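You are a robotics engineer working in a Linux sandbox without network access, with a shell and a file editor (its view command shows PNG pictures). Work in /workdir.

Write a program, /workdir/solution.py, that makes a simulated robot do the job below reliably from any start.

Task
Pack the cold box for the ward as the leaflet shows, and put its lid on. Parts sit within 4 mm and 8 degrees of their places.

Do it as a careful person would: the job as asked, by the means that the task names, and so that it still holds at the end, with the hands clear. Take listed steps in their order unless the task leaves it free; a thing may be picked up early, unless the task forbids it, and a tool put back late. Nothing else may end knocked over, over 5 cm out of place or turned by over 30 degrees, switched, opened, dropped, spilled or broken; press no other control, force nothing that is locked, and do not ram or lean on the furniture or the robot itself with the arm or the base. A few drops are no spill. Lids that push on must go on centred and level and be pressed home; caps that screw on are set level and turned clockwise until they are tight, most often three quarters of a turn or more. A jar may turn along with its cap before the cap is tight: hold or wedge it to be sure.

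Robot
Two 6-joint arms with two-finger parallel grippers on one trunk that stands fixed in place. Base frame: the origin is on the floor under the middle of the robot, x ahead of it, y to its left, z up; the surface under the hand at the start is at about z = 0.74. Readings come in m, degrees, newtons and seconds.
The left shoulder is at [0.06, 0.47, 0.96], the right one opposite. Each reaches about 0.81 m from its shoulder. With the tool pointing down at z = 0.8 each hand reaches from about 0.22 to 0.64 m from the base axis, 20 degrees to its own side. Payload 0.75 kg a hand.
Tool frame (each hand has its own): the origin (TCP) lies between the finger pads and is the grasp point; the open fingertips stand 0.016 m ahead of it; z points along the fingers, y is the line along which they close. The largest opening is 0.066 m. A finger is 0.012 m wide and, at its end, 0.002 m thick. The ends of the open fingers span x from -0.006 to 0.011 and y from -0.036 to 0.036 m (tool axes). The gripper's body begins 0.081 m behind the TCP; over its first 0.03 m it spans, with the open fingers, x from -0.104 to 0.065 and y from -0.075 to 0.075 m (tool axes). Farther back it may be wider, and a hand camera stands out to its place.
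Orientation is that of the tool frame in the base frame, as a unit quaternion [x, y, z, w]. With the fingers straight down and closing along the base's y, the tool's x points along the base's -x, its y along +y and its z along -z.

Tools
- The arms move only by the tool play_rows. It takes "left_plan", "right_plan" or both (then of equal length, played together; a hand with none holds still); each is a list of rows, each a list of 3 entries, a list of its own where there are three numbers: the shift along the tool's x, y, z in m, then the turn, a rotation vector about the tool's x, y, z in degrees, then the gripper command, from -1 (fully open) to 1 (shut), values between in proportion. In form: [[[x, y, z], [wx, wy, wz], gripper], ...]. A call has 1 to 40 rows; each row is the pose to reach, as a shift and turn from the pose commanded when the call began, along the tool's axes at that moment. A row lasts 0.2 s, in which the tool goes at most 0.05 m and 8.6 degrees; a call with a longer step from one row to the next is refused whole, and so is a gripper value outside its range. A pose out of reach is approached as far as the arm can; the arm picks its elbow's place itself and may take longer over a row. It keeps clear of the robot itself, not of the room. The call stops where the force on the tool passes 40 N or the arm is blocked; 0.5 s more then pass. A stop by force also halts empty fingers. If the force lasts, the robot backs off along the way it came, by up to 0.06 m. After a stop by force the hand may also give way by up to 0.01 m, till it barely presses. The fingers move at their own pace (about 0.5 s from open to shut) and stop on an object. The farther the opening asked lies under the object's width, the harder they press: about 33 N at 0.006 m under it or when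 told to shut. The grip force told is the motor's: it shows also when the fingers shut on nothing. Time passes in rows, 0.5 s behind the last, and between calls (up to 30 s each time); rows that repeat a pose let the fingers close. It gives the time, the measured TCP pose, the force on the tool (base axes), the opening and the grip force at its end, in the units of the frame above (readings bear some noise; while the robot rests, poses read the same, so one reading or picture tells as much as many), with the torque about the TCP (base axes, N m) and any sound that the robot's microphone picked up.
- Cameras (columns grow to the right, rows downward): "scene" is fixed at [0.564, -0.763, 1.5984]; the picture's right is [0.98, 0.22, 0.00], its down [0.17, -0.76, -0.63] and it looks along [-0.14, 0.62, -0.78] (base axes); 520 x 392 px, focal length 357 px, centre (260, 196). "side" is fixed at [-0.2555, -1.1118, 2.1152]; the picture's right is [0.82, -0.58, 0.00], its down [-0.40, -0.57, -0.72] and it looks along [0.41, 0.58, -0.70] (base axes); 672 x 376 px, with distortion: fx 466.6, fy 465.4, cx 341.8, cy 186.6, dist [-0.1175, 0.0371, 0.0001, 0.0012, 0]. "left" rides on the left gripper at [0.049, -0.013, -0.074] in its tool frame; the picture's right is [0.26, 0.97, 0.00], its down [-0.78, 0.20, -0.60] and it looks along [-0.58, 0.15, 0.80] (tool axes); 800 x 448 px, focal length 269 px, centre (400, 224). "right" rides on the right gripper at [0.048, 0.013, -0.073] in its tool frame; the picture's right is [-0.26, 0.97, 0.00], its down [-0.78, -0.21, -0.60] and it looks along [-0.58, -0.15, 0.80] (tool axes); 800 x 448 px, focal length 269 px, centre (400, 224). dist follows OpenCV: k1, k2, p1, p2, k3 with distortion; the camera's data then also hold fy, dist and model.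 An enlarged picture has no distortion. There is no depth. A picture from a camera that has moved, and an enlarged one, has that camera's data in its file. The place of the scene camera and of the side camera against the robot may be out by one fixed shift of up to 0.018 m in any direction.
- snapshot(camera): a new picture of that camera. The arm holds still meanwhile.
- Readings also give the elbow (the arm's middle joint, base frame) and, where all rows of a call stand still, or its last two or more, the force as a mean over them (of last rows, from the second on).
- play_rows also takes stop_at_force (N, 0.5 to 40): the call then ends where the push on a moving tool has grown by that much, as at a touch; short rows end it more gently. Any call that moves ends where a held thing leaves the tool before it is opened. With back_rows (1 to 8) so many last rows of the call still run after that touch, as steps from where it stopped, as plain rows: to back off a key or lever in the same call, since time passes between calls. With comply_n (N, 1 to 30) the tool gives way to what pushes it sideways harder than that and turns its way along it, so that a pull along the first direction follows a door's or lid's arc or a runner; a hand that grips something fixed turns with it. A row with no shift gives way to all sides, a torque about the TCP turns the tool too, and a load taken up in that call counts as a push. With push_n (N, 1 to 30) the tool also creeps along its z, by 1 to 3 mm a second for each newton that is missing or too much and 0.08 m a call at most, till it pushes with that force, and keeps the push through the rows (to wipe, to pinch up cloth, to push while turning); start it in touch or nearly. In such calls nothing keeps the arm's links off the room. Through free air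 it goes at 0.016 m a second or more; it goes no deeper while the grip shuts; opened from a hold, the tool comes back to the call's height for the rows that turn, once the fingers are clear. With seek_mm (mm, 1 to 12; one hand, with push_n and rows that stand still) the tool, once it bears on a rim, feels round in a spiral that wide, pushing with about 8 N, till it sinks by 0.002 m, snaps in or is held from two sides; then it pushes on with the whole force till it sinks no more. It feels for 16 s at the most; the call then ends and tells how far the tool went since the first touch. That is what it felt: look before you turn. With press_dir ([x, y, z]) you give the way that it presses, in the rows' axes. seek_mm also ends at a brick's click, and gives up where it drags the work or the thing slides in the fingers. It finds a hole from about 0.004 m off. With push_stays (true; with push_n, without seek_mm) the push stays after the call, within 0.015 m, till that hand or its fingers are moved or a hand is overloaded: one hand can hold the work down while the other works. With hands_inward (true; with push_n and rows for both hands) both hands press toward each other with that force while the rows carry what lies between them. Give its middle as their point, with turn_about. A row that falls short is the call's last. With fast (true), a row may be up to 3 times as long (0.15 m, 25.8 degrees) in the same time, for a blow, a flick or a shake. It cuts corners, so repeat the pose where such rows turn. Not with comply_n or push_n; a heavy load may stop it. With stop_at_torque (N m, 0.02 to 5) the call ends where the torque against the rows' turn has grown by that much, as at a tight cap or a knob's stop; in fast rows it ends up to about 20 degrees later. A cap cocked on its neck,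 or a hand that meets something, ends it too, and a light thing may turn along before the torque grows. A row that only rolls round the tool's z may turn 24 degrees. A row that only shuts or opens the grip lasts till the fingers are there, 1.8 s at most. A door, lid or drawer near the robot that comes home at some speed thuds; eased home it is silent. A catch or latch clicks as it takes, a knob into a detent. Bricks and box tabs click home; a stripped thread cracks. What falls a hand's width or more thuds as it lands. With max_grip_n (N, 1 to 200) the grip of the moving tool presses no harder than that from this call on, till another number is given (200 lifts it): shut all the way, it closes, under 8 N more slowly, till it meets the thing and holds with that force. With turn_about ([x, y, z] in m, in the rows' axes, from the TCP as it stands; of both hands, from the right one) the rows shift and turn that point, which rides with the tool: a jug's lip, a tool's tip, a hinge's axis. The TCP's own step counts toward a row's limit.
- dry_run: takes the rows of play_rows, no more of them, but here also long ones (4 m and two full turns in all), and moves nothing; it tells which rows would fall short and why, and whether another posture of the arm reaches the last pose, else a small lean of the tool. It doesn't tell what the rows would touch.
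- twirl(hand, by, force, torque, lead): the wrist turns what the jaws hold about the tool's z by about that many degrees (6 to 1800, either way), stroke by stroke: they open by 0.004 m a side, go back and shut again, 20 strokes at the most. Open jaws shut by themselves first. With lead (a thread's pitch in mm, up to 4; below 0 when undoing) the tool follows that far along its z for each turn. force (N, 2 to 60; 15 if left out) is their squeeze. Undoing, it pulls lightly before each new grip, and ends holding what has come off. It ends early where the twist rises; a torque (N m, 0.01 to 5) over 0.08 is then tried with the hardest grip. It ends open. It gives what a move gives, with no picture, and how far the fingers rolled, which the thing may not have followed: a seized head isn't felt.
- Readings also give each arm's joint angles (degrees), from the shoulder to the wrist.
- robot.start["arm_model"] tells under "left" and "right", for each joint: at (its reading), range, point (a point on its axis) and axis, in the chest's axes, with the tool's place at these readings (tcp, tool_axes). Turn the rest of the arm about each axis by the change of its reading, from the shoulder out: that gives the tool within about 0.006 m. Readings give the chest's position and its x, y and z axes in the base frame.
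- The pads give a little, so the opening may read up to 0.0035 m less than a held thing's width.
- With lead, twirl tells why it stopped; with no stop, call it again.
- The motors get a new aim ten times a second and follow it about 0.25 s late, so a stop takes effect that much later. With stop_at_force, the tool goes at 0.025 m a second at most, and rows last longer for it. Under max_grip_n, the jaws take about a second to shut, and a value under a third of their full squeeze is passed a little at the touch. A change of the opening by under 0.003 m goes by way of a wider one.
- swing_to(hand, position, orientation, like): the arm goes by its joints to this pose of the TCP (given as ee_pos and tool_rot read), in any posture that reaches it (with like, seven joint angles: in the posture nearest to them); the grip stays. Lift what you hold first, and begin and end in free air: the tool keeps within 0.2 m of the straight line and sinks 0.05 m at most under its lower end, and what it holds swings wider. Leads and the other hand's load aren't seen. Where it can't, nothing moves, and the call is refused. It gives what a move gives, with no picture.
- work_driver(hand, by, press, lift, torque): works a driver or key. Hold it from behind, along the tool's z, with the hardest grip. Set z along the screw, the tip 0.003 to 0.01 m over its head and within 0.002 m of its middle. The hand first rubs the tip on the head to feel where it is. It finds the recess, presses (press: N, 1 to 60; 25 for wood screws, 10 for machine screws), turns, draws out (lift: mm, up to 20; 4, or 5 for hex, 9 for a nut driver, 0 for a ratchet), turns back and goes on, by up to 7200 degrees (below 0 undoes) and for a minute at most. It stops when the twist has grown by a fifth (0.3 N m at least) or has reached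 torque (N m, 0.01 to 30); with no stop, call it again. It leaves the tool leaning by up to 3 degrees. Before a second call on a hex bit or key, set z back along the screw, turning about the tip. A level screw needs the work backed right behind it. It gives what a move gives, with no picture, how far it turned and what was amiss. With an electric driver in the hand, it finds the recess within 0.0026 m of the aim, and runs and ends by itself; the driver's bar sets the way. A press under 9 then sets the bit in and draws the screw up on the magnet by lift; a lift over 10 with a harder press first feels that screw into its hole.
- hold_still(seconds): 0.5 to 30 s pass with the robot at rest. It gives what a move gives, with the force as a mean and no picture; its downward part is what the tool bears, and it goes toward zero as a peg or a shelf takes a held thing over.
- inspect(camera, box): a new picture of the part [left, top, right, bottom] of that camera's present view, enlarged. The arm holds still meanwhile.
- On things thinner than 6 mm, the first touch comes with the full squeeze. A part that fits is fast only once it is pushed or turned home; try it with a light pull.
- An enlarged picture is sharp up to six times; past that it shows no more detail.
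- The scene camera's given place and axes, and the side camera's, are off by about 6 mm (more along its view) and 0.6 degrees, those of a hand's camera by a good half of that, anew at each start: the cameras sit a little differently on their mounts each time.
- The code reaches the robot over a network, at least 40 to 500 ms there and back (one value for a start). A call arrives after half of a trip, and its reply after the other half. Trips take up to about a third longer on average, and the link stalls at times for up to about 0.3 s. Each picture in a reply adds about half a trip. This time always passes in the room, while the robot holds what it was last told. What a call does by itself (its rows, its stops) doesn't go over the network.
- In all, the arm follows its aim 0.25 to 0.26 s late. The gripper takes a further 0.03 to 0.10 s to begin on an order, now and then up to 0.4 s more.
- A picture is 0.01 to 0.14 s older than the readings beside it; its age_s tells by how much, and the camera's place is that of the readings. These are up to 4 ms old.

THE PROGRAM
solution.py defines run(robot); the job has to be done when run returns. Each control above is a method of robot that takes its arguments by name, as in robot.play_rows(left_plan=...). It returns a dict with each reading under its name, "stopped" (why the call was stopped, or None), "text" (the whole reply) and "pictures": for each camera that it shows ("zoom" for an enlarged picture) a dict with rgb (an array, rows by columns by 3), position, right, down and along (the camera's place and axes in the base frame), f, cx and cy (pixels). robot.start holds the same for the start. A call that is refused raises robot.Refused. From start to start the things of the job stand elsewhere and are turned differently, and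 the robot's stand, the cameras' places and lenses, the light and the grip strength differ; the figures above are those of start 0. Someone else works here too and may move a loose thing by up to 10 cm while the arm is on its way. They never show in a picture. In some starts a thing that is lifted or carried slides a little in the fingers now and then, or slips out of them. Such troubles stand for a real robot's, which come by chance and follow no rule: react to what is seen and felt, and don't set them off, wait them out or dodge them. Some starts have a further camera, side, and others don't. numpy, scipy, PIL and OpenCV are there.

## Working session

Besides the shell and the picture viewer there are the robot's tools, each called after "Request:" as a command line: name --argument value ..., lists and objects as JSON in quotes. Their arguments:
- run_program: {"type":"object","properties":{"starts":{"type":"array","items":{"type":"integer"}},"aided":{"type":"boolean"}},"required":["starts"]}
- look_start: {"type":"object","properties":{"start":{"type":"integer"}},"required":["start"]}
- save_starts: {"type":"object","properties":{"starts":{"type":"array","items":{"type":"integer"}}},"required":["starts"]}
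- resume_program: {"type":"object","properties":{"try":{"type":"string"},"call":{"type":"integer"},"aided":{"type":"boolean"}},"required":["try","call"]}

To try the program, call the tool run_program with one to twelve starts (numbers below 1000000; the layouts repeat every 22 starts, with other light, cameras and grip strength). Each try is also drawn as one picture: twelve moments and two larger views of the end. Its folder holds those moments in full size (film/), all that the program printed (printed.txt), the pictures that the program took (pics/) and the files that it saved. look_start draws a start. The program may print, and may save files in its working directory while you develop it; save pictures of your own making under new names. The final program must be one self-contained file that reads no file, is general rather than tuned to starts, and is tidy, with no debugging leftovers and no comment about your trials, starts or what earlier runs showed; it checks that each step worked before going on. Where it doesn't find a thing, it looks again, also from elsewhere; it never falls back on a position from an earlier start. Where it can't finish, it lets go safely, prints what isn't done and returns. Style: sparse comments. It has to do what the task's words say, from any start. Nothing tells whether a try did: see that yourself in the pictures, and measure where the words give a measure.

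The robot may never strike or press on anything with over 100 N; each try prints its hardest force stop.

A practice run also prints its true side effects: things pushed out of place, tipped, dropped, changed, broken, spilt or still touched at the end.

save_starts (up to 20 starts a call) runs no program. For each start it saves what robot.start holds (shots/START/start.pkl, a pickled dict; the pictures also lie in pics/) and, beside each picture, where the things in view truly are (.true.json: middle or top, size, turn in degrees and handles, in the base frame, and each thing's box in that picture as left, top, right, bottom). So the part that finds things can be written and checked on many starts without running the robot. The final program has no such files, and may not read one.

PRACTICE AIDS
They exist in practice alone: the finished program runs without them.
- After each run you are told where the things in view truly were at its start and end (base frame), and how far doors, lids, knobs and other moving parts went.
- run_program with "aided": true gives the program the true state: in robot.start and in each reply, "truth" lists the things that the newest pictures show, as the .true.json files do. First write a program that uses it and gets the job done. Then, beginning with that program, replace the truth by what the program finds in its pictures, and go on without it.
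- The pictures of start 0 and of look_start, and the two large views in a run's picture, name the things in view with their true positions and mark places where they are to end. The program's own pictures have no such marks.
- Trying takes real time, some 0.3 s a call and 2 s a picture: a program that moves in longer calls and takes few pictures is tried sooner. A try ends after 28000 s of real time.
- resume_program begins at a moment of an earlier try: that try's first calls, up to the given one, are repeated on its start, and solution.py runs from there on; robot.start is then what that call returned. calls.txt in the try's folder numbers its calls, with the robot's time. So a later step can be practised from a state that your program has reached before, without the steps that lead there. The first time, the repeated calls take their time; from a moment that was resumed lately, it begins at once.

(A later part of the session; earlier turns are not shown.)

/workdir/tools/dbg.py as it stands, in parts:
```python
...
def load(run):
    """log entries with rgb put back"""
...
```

```bash
cd /workdir && for s in 17 5 1; do echo "=== $s"; grep -E "MOVE|SEATED|SLIPPED|STOPPED|TEXT|home" runs/013_start$s/debug.txt | cut -c1-170; done; ls runs/013_start1
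```

```text
=== 17
 21 MOVE cold box left at [0.528 0.024 0.79 ] a14 p15 c0.4 > [0.33 0.  ] tilt 0 yaw -153 t=40
 25 MOVE cool pack right at [ 0.508 -0.276  0.779] a20 p0 c5.0 > [0.28 0.  ] tilt 0 yaw 119 t=56
 40 MOVE cool pack left at [0.282 0.002 0.778] a12 p-7 c1.2  t=87
 77    home [-0.3 2.7 0.9 mm 0.3 0.0 -0.0 deg] 2.7 
 81  SEATED cool pack True [79.   0.7 53. ] err 1.0 mm 0.7 deg TRUE centre in box [80.  1. 53.] yaw 179 tilt 0
 81 MOVE cool pack right at [ 0.556 -0.408  0.781] a21 p0 c5.7 > [ 0.28 -0.12] tilt 0 yaw 119 t=139
 96 MOVE cool pack left at [ 0.283 -0.117  0.78 ] a12 p22 c1.9  t=170
136 MOVE cool pack left at [ 0.313 -0.078  0.777] a12 p22 c1.9  t=264
175 MOVE cool pack left at [ 0.315 -0.084  0.779] a12 p22 c1.9  t=353
211    STOPPED stopped in row 5 (left hand): the held thing left the tool; the commanded pose is now the measured one
211 SLIPPED
213 MOVE cool pack right at [ 0.293 -0.041  0.749] a12 p-60 c11.7 > [ 0.28 -0.12] tilt 0 yaw -59 t=438
229    TEXT heard: thud
230 MOVE cool pack left at [ 0.278 -0.124  0.902] a0 p30 c3.1  t=474
235 MOVE cool pack right at [ 0.279 -0.195  0.746] a12 p-52 c11.1 > [ 0.28 -0.12] tilt 0 yaw -59 t=486
251 MOVE cool pack left at [ 0.278 -0.123  0.854] a0 p22 c2.2  t=518
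256 MOVE cool pack right at [ 0.259 -0.102  0.749] a0 p52 c10.1 > [ 0.28 -0.12] tilt 0 yaw -59 t=529
263 MOVE cool pack right at [ 0.26  -0.101  0.751] a12 p-52 c11.1 > [ 0.28 -0.12] tilt 0 yaw -59 t=546
270 MOVE cool pack right at [ 0.258 -0.103  0.751] a0 p60 c11.0 > [ 0.28 -0.12] tilt 0 yaw -59 t=559
277 MOVE cool pack right at [ 0.26  -0.101  0.75 ] a12 p-60 c11.4 > [ 0.28 -0.12] tilt 0 yaw -59 t=573
284 MOVE cool pack right at [ 0.258 -0.103  0.751] a12 p-45 c11.1 > [ 0.28 -0.12] tilt 0 yaw -59 t=588
290 MOVE cool pack right at [ 0.258 -0.103  0.751] a0 p52 c12.4 > [ 0.28 -0.12] tilt 0 yaw -59 t=596
297 MOVE cool pack right at [ 0.259 -0.101  0.751] a12 p-52 c13.0 > [ 0.28 -0.12] tilt 0 yaw -59 t=611
304 MOVE cool pack right at [ 0.258 -0.103  0.751] a0 p60 c12.9 > [ 0.28 -0.12] tilt 0 yaw -59 t=624
311 MOVE cool pack right at [ 0.26  -0.101  0.75 ] a12 p-45 c13.3 > [ 0.28 -0.12] tilt 0 yaw -59 t=638
318 MOVE cool pack right at [ 0.258 -0.103  0.751] a23 p52 c13.2 > [ 0.28 -0.08] tilt 0 yaw -30 t=652
327 MOVE cool pack right at [ 0.258 -0.103  0.751] a12 p-60 c13.3 > [ 0.28 -0.12] tilt 0 yaw -59 t=667
333 MOVE cool pack right at [ 0.258 -0.102  0.751] a1 p60 c13.5 > [ 0.28 -0.12] tilt 0 yaw -59 t=677
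343    STOPPED stopped in row 12 (right hand): the held thing left the tool; the commanded pose is now the measured one
343 SLIPPED
345 MOVE cool pack right at [ 0.278 -0.102  0.746] a0 p82 c15.6 > [ 0.32 -0.08] tilt 90 yaw 180 t=699
360 MOVE cool pack left at [ 0.282 -0.08   0.751] a0 p45 c10.3  t=725
367 MOVE cool pack right at [ 0.282 -0.081  0.749] a12 p-52 c11.7 > [ 0.28 -0.12] tilt 0 yaw -59 t=741
372 MOVE cool pack right at [ 0.281 -0.082  0.747] a12 p-52 c11.3 > [ 0.31 -0.12] tilt 0 yaw -59 t=757
376 MOVE cool pack right at [ 0.281 -0.082  0.747] a12 p-52 c11.5 > [ 0.31 -0.12] tilt 0 yaw -59 t=766
380 MOVE cool pack right at [ 0.281 -0.082  0.747] a0 p52 c11.7 > [ 0.31 -0.08] tilt 0 yaw 150 t=776
=== 5
 21 MOVE vial left at [0.427 0.119 0.771] a22 p0 c4.1 > [0.4  0.28] tilt 0 yaw -30 t=41
 35 MOVE logger left at [0.442 0.032 0.772] a0 p-7 c5.2 > [0.34 0.28] tilt 0 yaw -90 t=90
 50 MOVE cold box left at [0.571 0.106 0.79 ] a0 p0 c0.2 > [0.3 0. ] tilt 0 yaw -93 t=122
 54 MOVE cold box left at [0.663 0.118 0.79 ] a12 p30 c2.0 > [0.3 0. ] tilt 0 yaw -98 t=129
 67 MOVE cool pack right at [ 0.542 -0.374  0.779] a12 p-7 c1.3  t=161
104    home [-1.8 0.2 0.9 mm 0.1 0.3 0.2 deg] 2.0 
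108  SEATED cool pack True [76.7  1.1 52.9] err 1.9 mm 0.9 deg TRUE centre in box [77.  3. 53.] yaw -180 tilt 0
108 MOVE cool pack right at [ 0.635 -0.294  0.787] a0 p22 c1.6  t=209
148 MOVE cool pack right at [ 0.403 -0.199  0.779] a0 p22 c2.4  t=303
190 MOVE cool pack right at [ 0.405 -0.159  0.779] a0 p22 c2.3  t=396
233 MOVE cool pack right at [ 0.342 -0.156  0.778] a0 p22 c2.5  t=489
273 MOVE cool pack right at [ 0.402 -0.162  0.779] a0 p22 c2.3  t=580
309    STOPPED stopped in row 4 (right hand): the held thing left the tool; the commanded pose is now the measured one
309 SLIPPED
311 MOVE cool pack right at [ 0.431 -0.204  0.777] a0 p22 c2.4  t=666
357 MOVE cool pack right at [ 0.526 -0.438  0.779] a0 p22 c2.2  t=765
=== 1
 21 MOVE cold box right at [ 0.48 -0.09  0.79] a7 p0 c0.0 > [0.33 0.  ] tilt 0 yaw -143 t=44
 32 MOVE cool pack right at [ 0.528 -0.554  0.778] a12 p-7 c1.2  t=77
 55    home [-1.7 -0.4 1.6 mm -0.3 0.4 -0.3 deg] 2.0 
 59  SEATED cool pack True [76.5  0.4 51.2] err 2.2 mm 1.4 deg TRUE centre in box [77.  1. 53.] yaw -180 tilt 0
 59 MOVE cool pack right at [ 0.34  -0.286  0.778] a0 p22 c2.8  t=116
 82    home [-1.2 -1.2 1.4 mm -0.1 0.3 -0.4 deg] 2.0 
 86  SEATED cool pack True [-80.3  -1.9  54.6] err 2.9 mm 0.8 deg TRUE centre in box [-78.  -2.  53.] yaw 179 tilt 0
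 86 MOVE vial insert left at [0.565 0.212 0.785] a5 p7 c0.1  t=158
111    home [-1.0 0.0 0.3 mm 0.1 0.2 -0.2 deg] 1.2 
115  SEATED vial insert True [-1.1 -0.2 52.6] err 1.2 mm 0.3 deg TRUE centre in box [-1. -0. 52.] yaw 0 tilt 0
115 MOVE vial left at [0.615 0.416 0.77 ] a0 p0 c0.5  t=200
136    home [0.5 2.4 -0.9 mm 0.5 -0.1 -0.2 deg] 2.5 
140  SEATED vial True [-31.1 -27.8  53. ] err 1.0 mm 0.5 deg TRUE centre in box [-30. -28.  53.] yaw 96 tilt 0
140 MOVE vial left at [0.363 0.257 0.767] a3 p7 c1.6  t=236
173    home [0.2 1.2 -0.1 mm 0.0 -0.3 0.2 deg] 1.2 
177  SEATED vial True [-31.3  32.8  52.7] err 1.7 mm 0.3 deg TRUE centre in box [-31.  32.  53.] yaw -179 tilt 0
177 MOVE vial left at [0.549 0.064 0.767] a21 p15 c2.4  t=284
179 MOVE vial right at [0.502 0.001 0.767] a19 p-37 c15.0 > [ 0.46 -0.12] tilt 0 yaw 29 t=288
194 MOVE vial right at [ 0.46  -0.118  0.77 ] a1 p0 c0.7  t=320
228    home [-0.7 1.7 -0.1 mm 0.0 0.3 -0.3 deg] 1.9 
232  SEATED vial True [28.2 30.7 53.3] err 0.3 mm 1.1 deg TRUE centre in box [27. 31. 53.] yaw 162 tilt 0
232 MOVE logger left at [0.465 0.058 0.769] a3 p-7 c6.6  t=370
237 MOVE logger left at [0.465 0.057 0.768] a3 p-7 c11.5  t=384
241 MOVE logger left at [0.464 0.059 0.768] a3 p-7 c6.1  t=394
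245 MOVE logger left at [0.464 0.058 0.77 ] a3 p-7 c5.7  t=403
249 MOVE logger left at [0.464 0.058 0.768] a3 p-7 c10.3  t=412
253 MOVE logger left at [0.464 0.058 0.768] a3 p-7 c10.4  t=421
257 MOVE logger left at [0.464 0.058 0.768] a3 p-7 c10.3  t=431
261 MOVE logger left at [0.464 0.058 0.768] a3 p-7 c5.9  t=442
265 MOVE logger left at [0.464 0.058 0.768] a3 p-7 c10.3  t=452
269 MOVE logger left at [0.464 0.058 0.768] a3 p-7 c6.0  t=462
273 MOVE logger left at [0.464 0.058 0.77 ] a3 p-7 c5.0  t=472
277 MOVE logger left at [0.464 0.058 0.768] a3 p-7 c10.5  t=482
281 MOVE logger left at [0.464 0.058 0.768] a3 p-7 c10.1  t=492
285 MOVE logger left at [0.464 0.058 0.768] a3 p-7 c10.5  t=502
289 MOVE logger left at [0.464 0.058 0.768] a3 p-7 c5.7  t=513
293 MOVE logger left at [0.464 0.058 0.768] a3 p-7 c10.1  t=523
297 MOVE logger left at [0.464 0.058 0.768] a3 p-7 c10.2  t=533
301 MOVE logger left at [0.464 0.058 0.768] a3 p-7 c5.9  t=543
305 MOVE logger left at [0.464 0.058 0.768] a3 p-7 c10.6  t=554
309 MOVE logger left at [0.464 0.058 0.769] a3 p-7 c5.5  t=564
313 MOVE logger left at [0.464 0.058 0.768] a3 p-7 c10.3  t=574
317 MOVE logger left at [0.464 0.058 0.768] a3 p-7 c6.2  t=584
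321 MOVE logger left at [0.464 0.058 0.768] a3 p-7 c10.5  t=594
325 MOVE logger left at [0.464 0.058 0.768] a3 p-7 c10.3  t=605
329 MOVE logger left at [0.464 0.058 0.768] a3 p-7 c10.3  t=615
333 MOVE logger left at [0.464 0.058 0.768] a3 p-7 c6.1  t=625
337 MOVE logger left at [0.464 0.058 0.768] a3 p-7 c10.4  t=635
341 MOVE logger left at [0.464 0.058 0.768] a3 p-7 c6.0  t=645
347 MOVE logger left at [0.464 0.058 0.768] a3 p-7 c5.9  t=661
352 MOVE logger left at [0.464 0.058 0.768] a3 p-7 c10.3  t=675
356 MOVE logger left at [0.464 0.058 0.768] a3 p-7 c6.2  t=686
360 MOVE logger left at [0.464 0.058 0.768] a3 p-7 c10.6  t=696
364 MOVE logger left at [0.464 0.058 0.77 ] a3 p-7 c5.4  t=706
368 MOVE logger left at [0.464 0.058 0.769] a3 p-7 c10.6  t=717
372 MOVE logger left at [0.464 0.058 0.768] a3 p-7 c5.7  t=727
376 MOVE logger left at [0.464 0.058 0.768] a3 p-7 c10.4  t=737
380 MOVE logger left at [0.464 0.058 0.768] a3 p-7 c5.9  t=748
calls.txt
debug.txt
film.png
log.pkl
notes.pkl
printed.txt
solution.py
```

```bash
cd /workdir && awk '$1>=21 && $1<=140' runs/013_start17/debug.txt | grep -v "part " | cut -c1-150 | head -130; cat runs/013_start17/printed.txt | head -30
```

```text
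 21 MOVE cold box left at [0.528 0.024 0.79 ] a14 p15 c0.4 > [0.33 0.  ] tilt 0 yaw -153 t=40
 23    box 55 0.23 [31.2 10.4 1.2 mm -0.1 -0.6 1.4 deg]
 25    box 232 1.00 [40.8 -87.2 0.3 mm -0.5 0.1 1.9 deg]
 25 MOVE cool pack right at [ 0.508 -0.276  0.779] a20 p0 c5.0 > [0.28 0.  ] tilt 0 yaw 119 t=56
 28    box 7 1.00 [0.2 1.4 -0.6 mm 0.3 -0.2 -0.1 deg]
 30   grasp err [-0.1 -1.0 1.3 mm 0.1 0.2 0.2 deg]
 33    load 89 0.93 [-1.9 0.7 1.7 mm 0.5 0.9 29.8 deg] open 19.3
 33    box 29 1.00 [1.3 -0.0 -1.1 mm 0.2 -0.2 -0.1 deg]
 35    load 93 0.97 [-0.5 -0.2 -0.0 mm -0.2 0.3 -0.3 deg] open 19.3
 35    box 10 1.00 [1.3 0.4 -0.8 mm 0.3 -0.1 0.0 deg]
 37   down [0.3 -2.5 1.2 mm -0.6 -0.3 -0.0 deg]
 40 MOVE cool pack left at [0.282 0.002 0.778] a12 p-7 c1.2  t=87
 43    box 108 1.00 [-0.6 0.3 -0.9 mm 0.1 -0.2 -0.1 deg]
 46   grasp err [0.3 0.0 -0.3 mm 0.6 0.2 -0.6 deg]
 49    load 49 0.94 [1.0 -1.1 -0.0 mm -0.6 -0.6 0.1 deg] open 16.2
 49    box 88 1.00 [-0.0 0.2 0.4 mm -0.0 0.1 0.0 deg]
 51    load 50 0.88 [0.0 0.1 -0.1 mm 0.1 -0.1 -0.1 deg] open 16.2
 51    box 165 1.00 [1.6 0.2 0.6 mm 0.4 -0.2 -0.1 deg]
 53    load 50 0.89 [0.1 -0.0 -0.1 mm -0.1 -0.1 -0.1 deg] open 16.2
 53    box 170 0.98 [0.0 -0.4 -0.1 mm 0.0 -0.1 0.0 deg]
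 53    align [2.2 -2.4 83.1 mm -0.7 -0.2 0.0 deg] 3.3 TRUE centre in box [ 76.  -2. 135.] yaw -180 tilt 0
 55    load 52 0.90 [-0.0 0.0 0.0 mm 0.0 -0.0 0.0 deg] open 16.2
 55    box 169 1.00 [0.2 0.4 0.0 mm 0.0 -0.0 0.0 deg]
 55    align [1.3 1.1 92.9 mm -0.0 -0.2 -0.7 deg] 2.3 TRUE centre in box [ 75.   1. 145.] yaw 179 tilt 0
 57    load 51 0.89 [0.1 -0.0 -0.0 mm -0.0 -0.0 0.0 deg] open 16.2
 57    box 173 0.98 [-0.3 -0.2 0.1 mm 0.0 0.1 -0.0 deg]
 57    enter [-0.6 -0.5 72.0 mm 0.1 -0.0 -0.1 deg] 0.9 TRUE centre in box [ 74.  -1. 124.] yaw -180 tilt 1
 59    load 47 0.87 [0.0 0.1 0.1 mm 0.1 -0.0 -0.0 deg] open 16.2
 59    box 121 1.00 [0.0 -0.1 -0.2 mm -0.2 -0.0 0.0 deg]
 59    align [0.4 -0.8 58.7 mm 0.2 -0.0 -0.1 deg] 0.9 TRUE centre in box [ 79.  -1. 111.] yaw -180 tilt 1
 61    load 44 0.83 [0.1 -0.2 0.1 mm -0.1 -0.1 -0.0 deg] open 16.2
 61    box 129 1.00 [0.1 -0.2 -0.1 mm -0.2 0.0 0.0 deg]
 61    enter [0.1 0.1 40.9 mm 0.1 0.0 0.0 deg] 0.2 TRUE centre in box [78.  0. 93.] yaw -180 tilt 1
 63    load 51 0.50 [-27.5 -0.4 7.5 mm -0.2 24.7 0.8 deg] open 16.2
 63    box 174 0.98 [-0.2 0.2 -0.1 mm 0.2 -0.1 -0.0 deg]
 63    align [-0.3 0.7 8.0 mm -0.2 0.3 -0.1 deg] 0.8 TRUE centre in box [78.  1. 60.] yaw -180 tilt 1
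 66    load 52 0.93 [-0.1 0.3 -0.1 mm 0.2 0.0 0.0 deg] open 16.2
 66    box 161 0.99 [0.1 0.1 0.2 mm 0.0 0.1 0.1 deg]
 68    load 52 0.88 [-0.0 0.0 -0.0 mm 0.0 -0.0 0.0 deg] open 16.2
 68    box 171 0.99 [0.1 -0.1 0.0 mm 0.0 -0.1 -0.0 deg]
 68    align [1.1 -0.5 91.0 mm 0.1 -0.2 0.2 deg] 1.5 TRUE centre in box [ 75.  -1. 143.] yaw -180 tilt 0
 70    load 50 0.88 [0.0 0.0 0.1 mm 0.0 0.0 -0.0 deg] open 16.2
 70    box 175 0.98 [0.1 0.2 0.2 mm 0.1 0.1 -0.0 deg]
 70    enter [-1.2 -1.8 71.9 mm -0.5 0.0 0.2 deg] 2.3 TRUE centre in box [ 73.  -2. 124.] yaw -180 tilt 1
 72    load 48 0.86 [0.0 0.0 0.0 mm 0.0 -0.0 -0.0 deg] open 16.2
 72    box 117 1.00 [0.3 -0.6 -0.6 mm -0.2 -0.1 0.0 deg]
 72    align [1.0 -0.3 60.7 mm 0.1 -0.1 -0.0 deg] 1.1 TRUE centre in box [ 79.  -1. 112.] yaw -180 tilt 0
 74    load 42 0.79 [0.4 -0.3 -0.0 mm -0.2 -0.4 -0.1 deg] open 16.2
 74    box 128 1.00 [-0.4 0.4 0.3 mm -0.1 0.1 0.0 deg]
 74    enter [1.0 -0.3 39.8 mm -0.1 -0.6 -0.4 deg] 1.4 TRUE centre in box [78.  0. 92.] yaw 179 tilt 0
 76    load 21 0.72 [0.2 0.2 0.2 mm 0.2 -0.1 0.2 deg] open 16.2
 76    box 176 0.98 [-0.1 -0.1 -0.1 mm 0.2 -0.1 -0.0 deg]
 76    align [-0.3 -0.5 7.9 mm -0.2 0.1 0.2 deg] 0.7 TRUE centre in box [78. -1. 60.] yaw -180 tilt 1
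 77    home [-0.3 2.7 0.9 mm 0.3 0.0 -0.0 deg] 2.7 
 81    box 227 0.99 [0.0 -0.1 0.1 mm -0.1 0.0 0.1 deg]
 81  SEATED cool pack True [79.   0.7 53. ] err 1.0 mm 0.7 deg TRUE centre in box [80.  1. 53.] yaw 179 tilt 0
 81 MOVE cool pack right at [ 0.556 -0.408  0.781] a21 p0 c5.7 > [ 0.28 -0.12] tilt 0 yaw 119 t=139
 86   grasp err [0.8 -0.1 -1.2 mm 0.2 0.3 0.1 deg]
 89    load 55 0.93 [-0.6 0.1 -0.7 mm 0.3 0.4 -1.0 deg] open 15.9
 91    load 49 0.89 [0.0 -0.2 -0.1 mm -0.0 0.0 -0.0 deg] open 15.9
 91    box 16 1.00 [-0.9 -2.8 -1.0 mm 0.0 0.5 0.2 deg]
 93   down [1.9 -5.4 2.3 mm -0.8 -0.3 -0.1 deg]
 96 MOVE cool pack left at [ 0.283 -0.117  0.78 ] a12 p22 c1.9  t=170
 99    box 6 1.00 [-1.6 0.6 0.3 mm 0.0 0.0 0.0 deg]
102   grasp err [-0.4 0.3 -0.3 mm 0.0 0.1 0.2 deg]
105    load 180 0.96 [-0.5 -0.2 0.4 mm 0.0 0.0 -0.0 deg] open 16.0
105    box 2 1.00 [-0.5 0.5 0.0 mm 0.0 0.0 -0.1 deg]
107    load 191 0.99 [0.5 -0.1 -3.6 mm 0.2 -0.1 1.6 deg] open 16.0
110    box 280 0.94 [2.0 1.2 -0.4 mm 0.5 0.0 0.1 deg]
113    load 191 0.96 [0.1 -0.0 -0.2 mm -0.0 -0.0 0.0 deg] open 16.0
116    box 279 0.92 [-0.1 -0.1 -0.1 mm 0.0 0.0 0.0 deg]
119    load 194 0.98 [0.2 -0.0 -0.0 mm -0.0 -0.0 0.1 deg] open 16.0
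122    box 280 0.93 [-0.1 -0.2 0.1 mm -0.0 -0.0 0.0 deg]
125    load 194 0.98 [0.2 0.0 -0.1 mm 0.1 0.0 0.0 deg] open 16.0
128    box 277 0.93 [0.3 0.5 -0.1 mm 0.0 0.0 -0.0 deg]
131    load 198 0.93 [-1.7 0.3 -8.4 mm 0.2 2.1 9.5 deg] open 16.0
131    box 4 1.00 [-0.3 -0.4 0.2 mm -0.5 -0.1 0.0 deg]
133   down [-1.7 -3.4 0.2 mm -0.0 0.4 0.2 deg]
136 MOVE cool pack left at [ 0.313 -0.078  0.777] a12 p22 c1.9  t=264
138    box 28 1.00 [-1.4 -0.2 1.2 mm -0.3 0.4 0.1 deg]
Traceback (most recent call last):
  File "solution.py", line 1965, in run
    real_run(Recorder(robot))
    ~~~~~~~~^^^^^^^^^^^^^^^^^
  File "solution.py", line 1879, in run
    job.pack()
    ~~~~~~~~^^
  File "solution.py", line 1861, in pack
    self.carry_out(self.plan.choose(kind))
    ~~~~~~~~~~~~~~^^^^^^^^^^^^^^^^^^^^^^^^
  File "solution.py", line 1705, in carry_out
    if not self.take(move):
           ~~~~~~~~~^^^^^^
  File "solution.py", line 1654, in take
    self.go(arm, arm.solve(backed(G, APPROACH))[0])
    ~~~~~~~^^^^^^^^^^^^^^^^^^^^^^^^^^^^^^^^^^^^^^^^
  File "solution.py", line 1559, in go
    if arm.swing(self.plan.route(arm, q)):
       ~~~~~~~~~^^^^^^^^^^^^^^^^^^^^^^^^^
  File "solution.py", line 869, in swing
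    return self.follow(np.stack([np.interp(speed / speed[-1] * run[-1], run, x) for x in fine.T], 1))
           ~~~~~~~~~~~^^^^^^^^^^^^^^^^^^^^^^^^^^^^^^^^^^^^^^^^^^^^^^^^^^^^^^^^^^^^^^^^^^^^^^^^^^^^^^^
  File "solution.py", line 818, in follow
    if self.send(poses[:n])["stopped"]:
       ~~~~~~~~~^^^^^^^^^^^
  File "solution.py", line 794, in send
    reply = self.robot.play_rows(**{self.side + "_plan": rows}, **options)
  File "solution.py", line 1948, in call
    if self.n > LIMIT: raise RuntimeError('call budget')
                       ^^^^^^^^^^^^^^^^^^^^^^^^^^^^^^^^^
```

View /workdir/runs/013_start17/film.png

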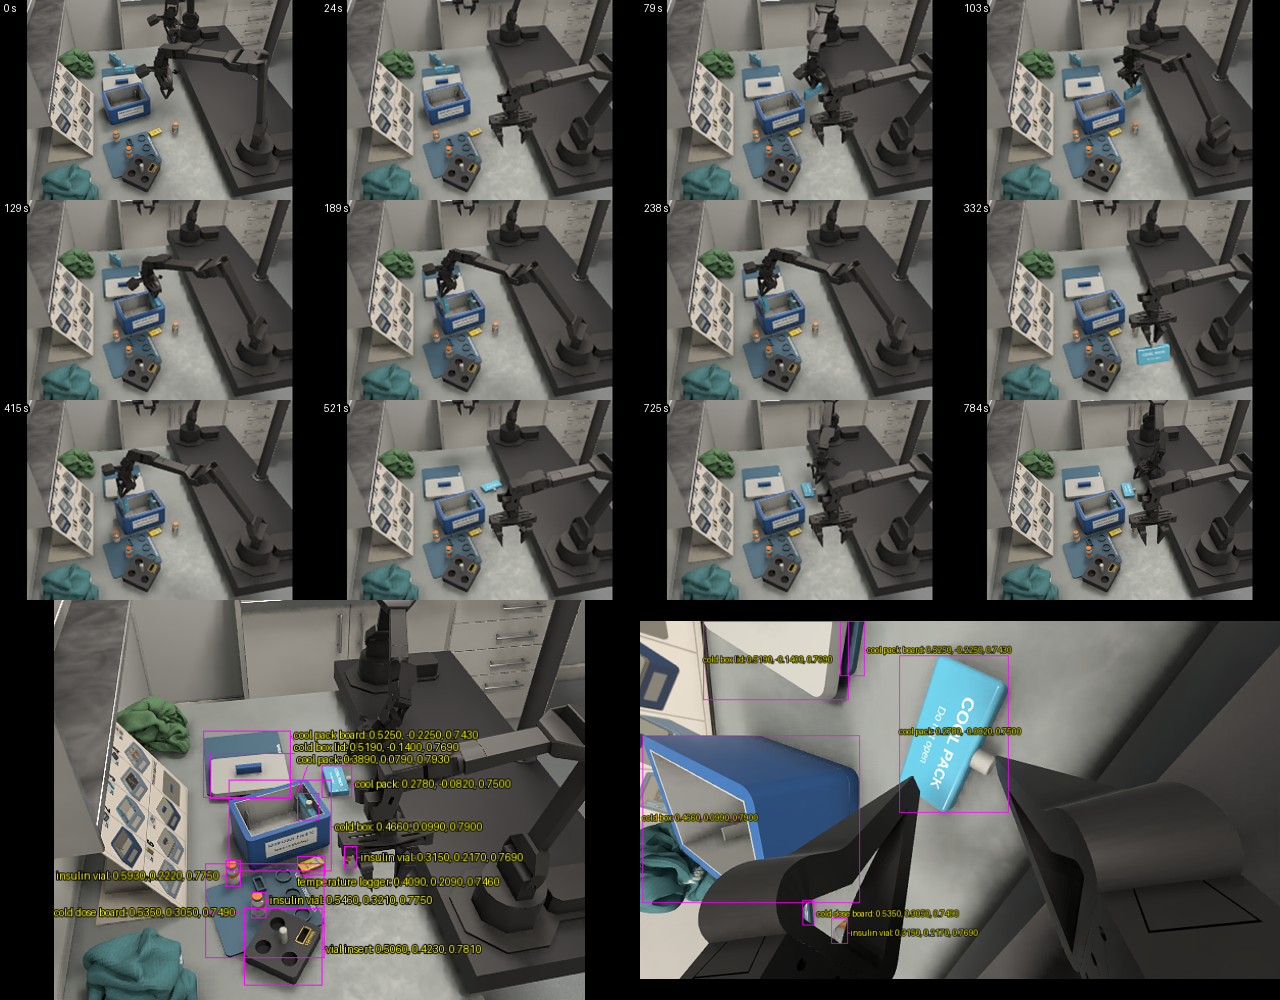

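```bash
cd /workdir && awk '$1>=59 && $1<=86' runs/013_start1/debug.txt | grep -v "part " | cut -c1-130; echo; awk '$1>=232 && $1<=246' runs/013_start1/debug.txt | cut -c1-130; echo; awk '$1>=108 && $1<=148' runs/013_start5/debug.txt | grep -v "part " | cut -c1-130
```

```text
 59    box 230 0.97 [-0.9 -0.2 0.3 mm -0.1 0.2 0.0 deg]
 59  SEATED cool pack True [76.5  0.4 51.2] err 2.2 mm 1.4 deg TRUE centre in box [77.  1. 53.] yaw -180 tilt 0
 59 MOVE cool pack right at [ 0.34  -0.286  0.778] a0 p22 c2.8  t=116
 61    box 123 0.97 [2.1 1.3 -1.0 mm 1.2 -0.1 0.1 deg]
 64   grasp err [1.1 -0.7 -0.4 mm -0.0 0.3 0.3 deg]
 67    load 174 0.98 [-1.0 -0.1 -0.2 mm 0.1 -0.3 -0.0 deg] open 16.1
 67    box 109 0.84 [0.9 -0.7 -1.0 mm 0.4 -0.0 0.0 deg]
 69    load 157 0.89 [-0.6 0.1 0.2 mm 0.3 0.2 0.2 deg] open 16.1
 69    box 23 1.00 [-0.1 -0.2 1.5 mm -0.6 0.1 0.0 deg]
 71    load 157 0.88 [0.3 -0.1 -0.1 mm -0.1 -0.2 -0.2 deg] open 16.1
 71    box 36 1.00 [-0.0 0.7 0.2 mm -0.7 0.1 0.1 deg]
 73    load 155 0.87 [-0.5 0.2 0.2 mm 0.3 0.3 0.4 deg] open 16.1
 73    box 23 1.00 [-0.1 -0.9 1.6 mm 0.2 0.1 -0.0 deg]
 73    align [-1.0 1.5 94.3 mm -0.2 -0.0 0.0 deg] 1.8 TRUE centre in box [-76.   2. 145.] yaw -180 tilt 1
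 75    load 164 0.93 [-0.1 -0.1 -0.1 mm 0.0 0.1 0.0 deg] open 16.1
 75    enter [0.1 -3.6 72.8 mm -0.0 -0.2 0.6 deg] 3.7 TRUE centre in box [-75.  -3. 124.] yaw -180 tilt 1
 77    load 167 0.94 [-0.0 -0.0 -0.0 mm 0.0 0.0 0.0 deg] open 16.1
 77    align [-0.0 -1.6 59.0 mm -0.2 -0.3 0.4 deg] 1.7 TRUE centre in box [-79.  -1. 110.] yaw -180 tilt 1
 79    load 149 0.94 [-0.3 -0.0 0.3 mm -0.2 0.1 0.2 deg] open 16.1
 79    enter [-0.3 -0.4 39.9 mm 0.2 -0.0 0.0 deg] 0.5 TRUE centre in box [-79.  -0.  91.] yaw 179 tilt 2
 81    load 114 0.92 [0.0 -0.0 -0.1 mm -0.1 0.0 -0.2 deg] open 16.1
 81    box 1 1.00 [-0.0 -0.1 0.2 mm -0.1 0.0 -0.0 deg]
 81    align [-0.2 -0.5 7.6 mm 0.3 -0.1 -0.1 deg] 0.6 TRUE centre in box [-79.  -0.  59.] yaw -180 tilt 1
 82    home [-1.2 -1.2 1.4 mm -0.1 0.3 -0.4 deg] 2.0 
 86    box 9 1.00 [-1.7 -0.4 0.3 mm 0.1 -0.0 0.6 deg]
 86  SEATED cool pack True [-80.3  -1.9  54.6] err 2.9 mm 0.8 deg TRUE centre in box [-78.  -2.  53.] yaw 179 tilt 0
 86 MOVE vial insert left at [0.565 0.212 0.785] a5 p7 c0.1  t=158

232    box 246 0.96 [-0.4 0.4 0.5 mm 0.1 0.0 -0.1 deg]
232    part vial insert 50 0.33 [0.9 -0.2 -0.7 mm -0.4 -0.1 0.1 deg]
232    part vial 47 0.94 [0.8 0.1 0.5 mm 0.1 -1.1 0.1 deg]
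232  SEATED vial True [28.2 30.7 53.3] err 0.3 mm 1.1 deg TRUE centre in box [27. 31. 53.] yaw 162 tilt 0
232 MOVE logger left at [0.465 0.058 0.769] a3 p-7 c6.6  t=370
235    box 6 0.67 [1.8 1.0 -0.1 mm -0.3 -0.2 -0.1 deg]
235    part logger 27 0.60 [-0.5 -0.3 -1.7 mm -0.2 0.2 -0.9 deg]
237    box 174 0.98 [1.7 3.5 1.0 mm 0.4 -0.0 -0.1 deg]
237 MOVE logger left at [0.465 0.057 0.768] a3 p-7 c11.5  t=384
239    box 7 0.78 [0.8 -4.2 -1.9 mm -0.5 0.0 -0.2 deg]
239    part logger 28 0.60 [2.6 0.4 -0.4 mm 0.0 -0.4 0.1 deg]
241    box 281 0.95 [0.2 -3.2 -2.0 mm -0.4 0.3 0.2 deg]
241 MOVE logger left at [0.464 0.059 0.768] a3 p-7 c6.1  t=394
243    box 6 0.75 [1.7 -1.4 -0.2 mm -0.1 -0.2 -0.9 deg]
243    part logger 27 0.60 [0.1 0.5 -0.3 mm -0.3 -0.6 -0.0 deg]
245    box 153 1.00 [0.1 0.9 0.8 mm -0.2 0.2 0.0 deg]
245 MOVE logger left at [0.464 0.058 0.77 ] a3 p-7 c5.7  t=403

108    box 243 0.96 [-0.4 -0.1 -0.5 mm 0.0 0.0 -0.1 deg]
108  SEATED cool pack True [76.7  1.1 52.9] err 1.9 mm 0.9 deg TRUE centre in box [77.  3. 53.] yaw -180 tilt 0
108 MOVE cool pack right at [ 0.635 -0.294  0.787] a0 p22 c1.6  t=209
112   grasp err [-0.7 0.4 -0.2 mm -0.1 0.2 0.2 deg]
115    load 172 0.97 [-0.9 -0.1 -0.2 mm 0.5 0.9 0.5 deg] open 15.9
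117    load 170 0.92 [-0.3 -0.0 0.2 mm -0.0 0.2 -0.1 deg] open 15.9
117    box 6 1.00 [-0.1 1.1 0.3 mm 0.0 0.1 0.1 deg]
119    load 186 1.00 [0.6 -0.0 0.1 mm -0.0 -0.6 0.1 deg] open 15.9
119    box 26 1.00 [-0.4 1.3 0.1 mm 0.1 0.1 0.1 deg]
122    box 227 0.91 [2.2 -2.6 1.5 mm -0.0 -0.2 0.0 deg]
125    load 153 0.87 [2.8 0.0 -0.8 mm -0.0 -1.6 -0.4 deg] open 15.9
125    box 18 1.00 [-0.2 0.5 -0.3 mm 0.0 0.2 -0.1 deg]
128    box 257 0.96 [-0.4 -0.1 0.3 mm 0.1 0.1 0.1 deg]
131    load 170 0.93 [0.0 -0.0 -0.0 mm -0.0 -0.4 -0.1 deg] open 15.9
131    box 18 1.00 [-0.1 -0.0 -0.3 mm -0.0 0.1 -0.1 deg]
134    box 259 0.96 [-0.2 -0.1 0.0 mm 0.0 0.0 0.0 deg]
137    load 168 0.90 [-0.1 0.0 0.1 mm -0.0 -0.1 -0.0 deg] open 15.9
137    box 17 1.00 [-0.0 0.4 -0.2 mm -0.0 0.0 -0.1 deg]
140    box 259 0.96 [0.1 -0.3 -0.2 mm -0.0 0.0 -0.0 deg]
143    load 182 0.99 [-0.0 0.1 -0.2 mm 0.2 -0.4 0.6 deg] open 15.8
145   down [3.3 2.6 1.8 mm 0.5 -0.7 0.0 deg]
148 MOVE cool pack right at [ 0.403 -0.199  0.779] a0 p22 c2.4  t=303
```

```bash
cd /workdir && awk '$1>=205 && $1<=284' runs/013_start17/debug.txt | cut -c1-130 | grep -v "  box"; echo; grep -n "" runs/013_start0/debug.txt | tail -42 | cut -c1-130
```

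```text
209    load 212 0.96 [-2.0 -0.2 -0.4 mm -0.2 4.4 -0.2 deg] open 14.6
211    STOPPED stopped in row 5 (left hand): the held thing left the tool; the commanded pose is now the measured one
211 SLIPPED
213 MOVE cool pack right at [ 0.293 -0.041  0.749] a12 p-60 c11.7 > [ 0.28 -0.12] tilt 0 yaw -59 t=438
216    part cool pack 98 0.89 [-0.5 1.7 0.0 mm -0.7 -0.8 -1.0 deg]
219   grasp err [-1.0 1.7 -3.1 mm -0.2 0.2 0.3 deg]
222    load 68 0.94 [0.9 0.3 -1.2 mm 0.1 -0.1 0.2 deg] open 15.7
225    load 67 0.96 [0.2 0.1 -0.0 mm -0.0 -0.2 -0.2 deg] open 15.7
227   down [0.8 -1.8 61.8 mm -0.5 -0.2 -0.0 deg]
229    TEXT heard: thud
230 MOVE cool pack left at [ 0.278 -0.124  0.902] a0 p30 c3.1  t=474
233    part cool pack 8 0.08 [-3.9 0.1 -1.7 mm 0.0 -0.0 0.9 deg]
235 MOVE cool pack right at [ 0.279 -0.195  0.746] a12 p-52 c11.1 > [ 0.28 -0.12] tilt 0 yaw -59 t=486
238    part cool pack 102 0.92 [-7.0 -0.3 -2.7 mm -0.3 2.9 0.9 deg]
241   grasp err [0.5 0.6 0.7 mm -0.3 0.1 -0.3 deg]
244    load 59 0.97 [-0.1 1.1 -0.9 mm 0.5 0.1 0.5 deg] open 16.0
246    load 59 1.00 [0.3 0.2 -0.3 mm 0.0 -0.1 0.1 deg] open 16.0
248   down [-1.1 0.3 38.4 mm -0.5 0.2 -0.1 deg]
251 MOVE cool pack left at [ 0.278 -0.123  0.854] a0 p22 c2.2  t=518
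256 MOVE cool pack right at [ 0.259 -0.102  0.749] a0 p52 c10.1 > [ 0.28 -0.12] tilt 0 yaw -59 t=529
259    part cool pack 151 0.85 [-3.7 -1.1 0.6 mm -0.5 2.4 1.7 deg]
262   grasp err [16.5 -10.5 -56.4 mm 0.1 -3.5 1.6 deg]
263 MOVE cool pack right at [ 0.26  -0.101  0.751] a12 p-52 c11.1 > [ 0.28 -0.12] tilt 0 yaw -59 t=546
266    part cool pack 109 0.89 [0.7 2.3 -1.0 mm 0.5 -1.5 0.4 deg]
269   grasp err [-0.4 3.7 -52.2 mm -0.4 -0.8 0.9 deg]
270 MOVE cool pack right at [ 0.258 -0.103  0.751] a0 p60 c11.0 > [ 0.28 -0.12] tilt 0 yaw -59 t=559
273    part cool pack 127 0.77 [0.4 -1.6 1.0 mm 0.7 0.7 0.6 deg]
276   grasp err [4.3 3.1 -54.0 mm 0.5 -0.8 -0.3 deg]
277 MOVE cool pack right at [ 0.26  -0.101  0.75 ] a12 p-60 c11.4 > [ 0.28 -0.12] tilt 0 yaw -59 t=573
280    part cool pack 102 0.89 [-0.3 1.3 -0.7 mm -0.9 -0.6 -0.8 deg]
283   grasp err [-0.4 0.5 -20.3 mm -0.0 0.1 0.0 deg]
284 MOVE cool pack right at [ 0.258 -0.103  0.751] a12 p-45 c11.1 > [ 0.28 -0.12] tilt 0 yaw -59 t=588

180:185    part vial insert 100 0.57 [0.0 -0.7 0.1 mm 0.0 -0.1 0.3 deg]
181:185    enter [0.3 -1.2 6.5 mm 0.1 0.0 0.2 deg] 1.3 TRUE centre in box [-28.  28.  59.] yaw -26 tilt 1
182:186    home [-0.9 2.0 -0.0 mm 0.6 0.1 0.2 deg] 2.2 
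183:190    box 53 1.00 [0.3 0.5 -0.1 mm 0.2 0.1 -0.1 deg]
184:190    part vial 61 0.87 [1.1 -0.5 -0.2 mm 1.0 -0.3 -0.2 deg]
185:190  SEATED vial True [-28.8  31.2  52.6] err 1.5 mm 1.1 deg TRUE centre in box [-29.  31.  53.] yaw -26 tilt 0
186:190 MOVE logger left at [0.546 0.064 0.769] a3 p15 c1.5  t=311
187:192    part logger 66 1.00 [0.1 -0.6 0.1 mm -0.2 0.1 0.4 deg]
188:194   grasp err [0.6 -1.1 0.5 mm -0.2 -0.1 -0.0 deg]
189:197    load 71 0.99 [1.1 1.4 1.4 mm -0.4 -0.4 0.1 deg] open 28.9
190:199    load 59 0.83 [-0.8 0.0 -1.2 mm -0.4 0.5 -0.1 deg] open 28.9
191:199    box 230 0.99 [0.5 1.5 1.5 mm -0.4 -0.3 0.2 deg]
192:201    load 61 0.84 [0.1 0.1 0.1 mm 0.1 -0.0 -0.2 deg] open 28.9
193:201    box 164 0.93 [-0.2 -0.8 -0.8 mm -0.1 0.1 -0.1 deg]
194:201    part vial insert 23 0.62 [-0.2 -0.0 -0.8 mm -0.1 0.0 0.3 deg]
195:201    align [0.8 -1.3 31.1 mm -0.5 0.1 -0.5 deg] 1.7 TRUE centre in box [ 32. -31.  85.] yaw 179 tilt 1
196:203    load 65 0.89 [0.2 0.2 0.0 mm 0.2 -0.0 -0.1 deg] open 28.9
197:203    box 160 0.95 [-0.1 -0.0 0.0 mm 0.0 -0.0 0.0 deg]
198:203    part vial insert 21 0.64 [-0.1 0.8 -0.9 mm -0.0 0.0 0.2 deg]
199:203    align [1.3 -0.2 28.0 mm -0.0 0.0 -0.4 deg] 1.4 TRUE centre in box [ 32. -30.  82.] yaw 179 tilt 0
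200:205    load 30 1.00 [0.1 -0.2 -0.3 mm -0.0 -0.3 -0.2 deg] open 28.9
201:205    box 126 0.92 [-0.5 0.0 -0.1 mm 0.1 0.1 0.0 deg]
202:205    part vial insert 9 0.69 [-0.1 0.8 -1.4 mm 0.0 -0.0 -0.0 deg]
203:205    enter [0.1 -0.0 11.3 mm 0.1 0.1 -0.1 deg] 0.1 TRUE centre in box [ 31. -31.  66.] yaw -180 tilt 0
204:206    home [-0.8 2.3 -0.7 mm 0.4 0.2 0.2 deg] 2.5 
205:210    box 227 0.97 [0.7 0.3 0.4 mm -0.1 -0.2 0.0 deg]
206:210    part vial insert 115 0.60 [-0.0 0.0 -0.0 mm -0.0 -0.0 0.2 deg]
207:210    part logger 37 1.00 [0.9 -1.4 -1.1 mm 0.1 -0.5 0.5 deg]
208:210  SEATED logger True [ 30.5 -28.3  52.7] err 1.7 mm 0.6 deg TRUE centre in box [ 30. -28.  54.] yaw -180 tilt 0
209:212    box 273 0.87 [-0.1 0.2 0.3 mm 0.2 0.1 0.2 deg]
210:212  SEATED vial insert False [ 1.4  0.5 53.1] err 1.7 mm 0.5 deg TRUE centre in box [ 0.  1. 52.] yaw 0 tilt 0
211:214    box 295 1.00 [-2.7 -2.9 -0.6 mm -0.5 0.8 0.1 deg]
212:214  SEATED vial insert False [ 1.4  0.5 53.1] err 1.7 mm 0.5 deg TRUE centre in box [ 0.  1. 52.] yaw 0 tilt 0
213:217    box 323 0.98 [-0.1 2.5 -0.4 mm 0.6 -0.1 -0.0 deg]
214:217  SEATED vial insert False [ 1.4  0.5 53.1] err 1.7 mm 0.5 deg TRUE centre in box [ 0.  1. 52.] yaw 0 tilt 0
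215:219    box 332 0.95 [-0.4 0.6 -0.1 mm -0.0 -0.1 -0.0 deg]
216:221    box 302 0.99 [0.3 -0.5 -0.0 mm 0.2 -0.0 0.1 deg]
217:224    box 295 1.00 [0.4 -0.1 0.3 mm -0.7 -0.2 0.0 deg]
218:227    box 201 0.93 [-0.9 0.8 -0.2 mm 0.7 0.4 -0.0 deg]
219:229    box 178 0.90 [0.4 -1.3 -0.3 mm -0.2 -0.3 -0.1 deg]
220:232    box 227 0.96 [-0.3 1.3 0.5 mm 0.1 0.1 0.2 deg]
221:234    box 91 0.85 [-0.6 -1.5 1.0 mm -0.5 0.2 0.0 deg]
```

```bash
cd /workdir && python3 - <<'E'
import pickle,numpy as np,re
L=pickle.load(open('runs/013_start17/log.pkl','rb'))
for e in L:
    if e['n'] in (226,227,260,261,262,268,282,283):
        print(e['n'],e['call'],e['reply']['text'][:900].replace('\n',' | '))
        print()
import glob,collections
c=collections.Counter()
for f in glob.glob('runs/*/log.pkl'):
    for e in pickle.load(open(f,'rb')):
        t=e['reply'].get('text','').split('\n')[0]
        c[re.sub(r'[-\d.]+','#',t)[:200]]+=1
for k,v in c.most_common(20): print(v,k)
E
```

```text
226 play_rows t: 466.9 | left_ee_pos: [0.3379, 0.4996, 1.0205] | left_tool_rot: [0.704, 0.705, 0.062, -0.06] | left_contact_force: [1.4, 0.7, -0.2] | left_wrist_torque: [0.02, 0.01, 0.05] | left_grip_width: 0.066 | left_finger_force: 0.0 | left_joint angles: [1.0, -14.7, 0.0, 113.9, -10.1, 81.0, -87.4] | left_elbow: [0.0439, 0.4724, 1.2648] | right_ee_pos: [0.2714, -0.1088, 0.8748] | right_tool_rot: [0.745, -0.43, 0.443, 0.251] | right_contact_force: [0.8, 1.0, 0.7] | right_wrist_torque: [-0.08, 0.05, -0.03] | right_grip_width: 0.0157 | right_finger_force: 31.1 | right_joint angles: [76.5, 48.3, 0.0, 70.4, -40.0, 108.9, -39.6] | right_elbow: [0.1224, -0.2093, 1.1155] | right hand out of reach, approached as far as the arm can: row 1 (row 1: the arm would meet the robot's body; short by 0.004 m and 0.0 degrees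) | right joints allow a turn about the tool's z of: [210.0, -10.0] | chest position: [0.0, 0.0001, 0.9601] | chest axes: [[1.0, 0.0, 

227 play_rows t: 468.1 | left_ee_pos: [0.3378, 0.4996, 1.0205] | left_tool_rot: [0.704, 0.705, 0.062, -0.06] | left_contact_force: [1.8, -1.1, 0.5] | left_wrist_torque: [-0.04, 0.02, 0.06] | left_grip_width: 0.066 | left_finger_force: 0.1 | left_joint angles: [1.0, -14.7, 0.0, 113.9, -10.1, 81.0, -87.4] | left_elbow: [0.0439, 0.4724, 1.2648] | right_ee_pos: [0.2712, -0.1089, 0.8738] | right_tool_rot: [0.745, -0.43, 0.443, 0.252] | right_contact_force: [0.1, -4.8, 2.2] | right_wrist_torque: [0.29, 0.26, 0.06] | right_grip_width: 0.0157 | right_finger_force: 31.1 | right_joint angles: [76.5, 48.5, 0.0, 70.4, -40.0, 108.9, -39.6] | right_elbow: [0.1207, -0.2132, 1.1116] | right hand out of reach, approached as far as the arm can: row 3 (row 3: the arm would meet the robot's body; short by 0.004 m and 0.0 degrees) | right joints allow a turn about the tool's z of: [210.0, 0.0] | chest position: [0.0, 0.0001, 0.9601] | chest axes: [[1.0, 0.0, 0.

260 play_rows t: 542.1 | left_ee_pos: [0.3405, 0.5005, 1.0186] | left_tool_rot: [0.706, 0.704, 0.059, -0.061] | left_contact_force: [4.4, -1.6, 0.8] | left_wrist_torque: [-0.05, 0.07, 0.07] | left_grip_width: 0.0659 | left_finger_force: 0.2 | left_joint angles: [0.7, -14.0, 0.0, 113.6, -9.9, 80.8, -87.9] | left_elbow: [0.0456, 0.4701, 1.2664] | right_ee_pos: [0.2471, -0.0408, 0.8099] | right_tool_rot: [0.772, -0.548, 0.274, 0.169] | right_contact_force: [-1.0, -9.4, 1.7] | right_wrist_torque: [0.08, 0.11, 0.0] | right_grip_width: 0.0411 | right_finger_force: 0.1 | right_joint angles: [75.5, 55.5, 0.0, 56.5, -22.0, 98.8, -31.1] | right_elbow: [0.1273, -0.1969, 1.081] | right hand out of reach, approached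 as far as the arm can: row 1 (row 1: the arm would meet the robot's body; short by 0.004 m and 1.0 degrees) | right joints allow a turn about the tool's z of: [30.0, 0.0] | chest position: [0.0, 0.0001, 0.9601] | chest axes: [[1.0, 0.0, 0.0]

261 play_rows t: 542.9 | left_ee_pos: [0.3404, 0.5005, 1.0186] | left_tool_rot: [0.706, 0.704, 0.059, -0.061] | left_contact_force: [3.7, -1.7, 1.8] | left_wrist_torque: [-0.07, 0.04, 0.05] | left_grip_width: 0.0659 | left_finger_force: 0.1 | left_joint angles: [0.7, -14.0, 0.0, 113.6, -9.9, 80.8, -87.9] | left_elbow: [0.0456, 0.4701, 1.2664] | right_ee_pos: [0.2471, -0.0407, 0.8099] | right_tool_rot: [0.772, -0.548, 0.274, 0.169] | right_contact_force: [-1.9, -9.1, 1.8] | right_wrist_torque: [0.08, 0.1, 0.02] | right_grip_width: 0.0411 | right_finger_force: 0.0 | right_joint angles: [75.5, 55.5, 0.0, 56.4, -22.0, 98.8, -31.1] | right_elbow: [0.1273, -0.1969, 1.081] | right hand out of reach, approached as far as the arm can: row 1 (row 1: the arm would meet the robot's body; short by 0.007 m and 1.0 degrees) | right joints allow a turn about the tool's z of: [30.0, 0.0] | chest position: [0.0, 0.0001, 0.9601] | chest axes: [[1.0, 0.0, 0.0]

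262 play_rows t: 543.9 | left_ee_pos: [0.3403, 0.5006, 1.0185] | left_tool_rot: [0.706, 0.704, 0.059, -0.061] | left_contact_force: [4.0, -1.1, 1.2] | left_wrist_torque: [-0.04, 0.07, 0.07] | left_grip_width: 0.0659 | left_finger_force: 0.1 | left_joint angles: [0.7, -14.0, 0.0, 113.7, -9.9, 80.8, -87.9] | left_elbow: [0.0456, 0.4701, 1.2664] | right_ee_pos: [0.2471, -0.0406, 0.8099] | right_tool_rot: [0.771, -0.549, 0.274, 0.17] | right_contact_force: [-1.8, -9.2, 2.6] | right_wrist_torque: [0.11, 0.09, 0.06] | right_grip_width: 0.0411 | right_finger_force: 0.0 | right_joint angles: [75.6, 55.6, 0.0, 56.4, -22.0, 98.8, -31.1] | right_elbow: [0.1273, -0.1969, 1.081] | right hand out of reach, approached as far as the arm can: row 2 (row 2: the arm would meet the robot's body; short by 0.007 m and 0.0 degrees) | right joints allow a turn about the tool's z of: [30.0, 0.0] | chest position: [0.0, 0.0001, 0.9601] | chest axes: [[1.0, 0.0, 0.0]

268 play_rows t: 556.9 | left_ee_pos: [0.3394, 0.501, 1.0178] | left_tool_rot: [0.706, 0.704, 0.059, -0.061] | left_contact_force: [2.0, -0.6, 0.2] | left_wrist_torque: [-0.03, -0.02, 0.05] | left_grip_width: 0.0659 | left_finger_force: 0.0 | left_joint angles: [0.6, -14.1, 0.0, 113.9, -9.9, 80.7, -87.9] | left_elbow: [0.0441, 0.4672, 1.2657] | right_ee_pos: [0.239, -0.0436, 0.8044] | right_tool_rot: [0.54, 0.767, -0.187, 0.292] | right_contact_force: [4.3, 12.8, -2.0] | right_wrist_torque: [-0.11, 0.13, -0.08] | right_grip_width: 0.0404 | right_finger_force: 0.0 | right_joint angles: [76.6, 57.5, 0.0, 55.0, -22.6, 101.4, 149.2] | right_elbow: [0.1281, -0.1925, 1.0714] | right hand out of reach, approached as far as the arm can: row 2 (row 2: the arm would meet the robot's body; short by 0.009 m and 0.0 degrees) | right joints allow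 a turn about the tool's z of: [20.0, -90.0] | chest position: [0.0, 0.0001, 0.9601] | chest axes: [[1.0, 0.0,

282 play_rows t: 584.9 | left_ee_pos: [0.3386, 0.5017, 1.0178] | left_tool_rot: [0.705, 0.704, 0.059, -0.062] | left_contact_force: [1.2, 0.3, -0.1] | left_wrist_torque: [0.0, 0.01, 0.04] | left_grip_width: 0.0659 | left_finger_force: 0.1 | left_joint angles: [0.5, -14.3, 0.0, 114.0, -10.0, 80.7, -88.0] | left_elbow: [0.0441, 0.4672, 1.2657] | right_ee_pos: [0.2443, -0.0668, 0.78] | right_tool_rot: [0.546, 0.791, -0.152, 0.233] | right_contact_force: [0.1, 2.8, 2.2] | right_wrist_torque: [-0.02, 0.13, -0.01] | right_grip_width: 0.0412 | right_finger_force: 0.1 | right_joint angles: [74.0, 49.8, 0.0, 72.1, -19.4, 84.7, 149.6] | right_elbow: [0.1326, -0.2131, 1.107] | right hand out of reach, approached as far as the arm can: row 3 (row 3: the arm would meet the robot's body; short by 0.005 m and 0.0 degrees) | right joints allow a turn about the tool's z of: [0.0, -40.0] | chest position: [0.0, 0.0001, 0.9601] | chest axes: [[1.0, 0.0, 0.0],

283 play_rows t: 585.9 | left_ee_pos: [0.3386, 0.5017, 1.0178] | left_tool_rot: [0.705, 0.704, 0.059, -0.062] | left_contact_force: [1.2, 0.7, -0.2] | left_wrist_torque: [0.0, -0.01, 0.08] | left_grip_width: 0.0659 | left_finger_force: 0.1 | left_joint angles: [0.5, -14.3, 0.0, 114.0, -10.0, 80.7, -88.0] | left_elbow: [0.0441, 0.4672, 1.2657] | right_ee_pos: [0.2443, -0.0668, 0.7799] | right_tool_rot: [0.546, 0.791, -0.152, 0.233] | right_contact_force: [0.4, 3.7, 2.8] | right_wrist_torque: [-0.07, 0.23, -0.09] | right_grip_width: 0.0412 | right_finger_force: 0.1 | right_joint angles: [74.0, 49.9, 0.0, 72.2, -19.4, 84.6, 149.6] | right_elbow: [0.1326, -0.2131, 1.107] | right hand out of reach, approached as far as the arm can: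 row 2 (row 2: the arm would meet the robot's body; short by 0.009 m and 0.0 degrees) | right joints allow a turn about the tool's z of: [0.0, -40.0] | chest position: [0.0, 0.0001, 0.9601] | chest axes: [[1.0, 0.0, 0.
Traceback (most recent call last):
  File "<stdin>", line 11, in <module>
KeyError: 'reply'
```

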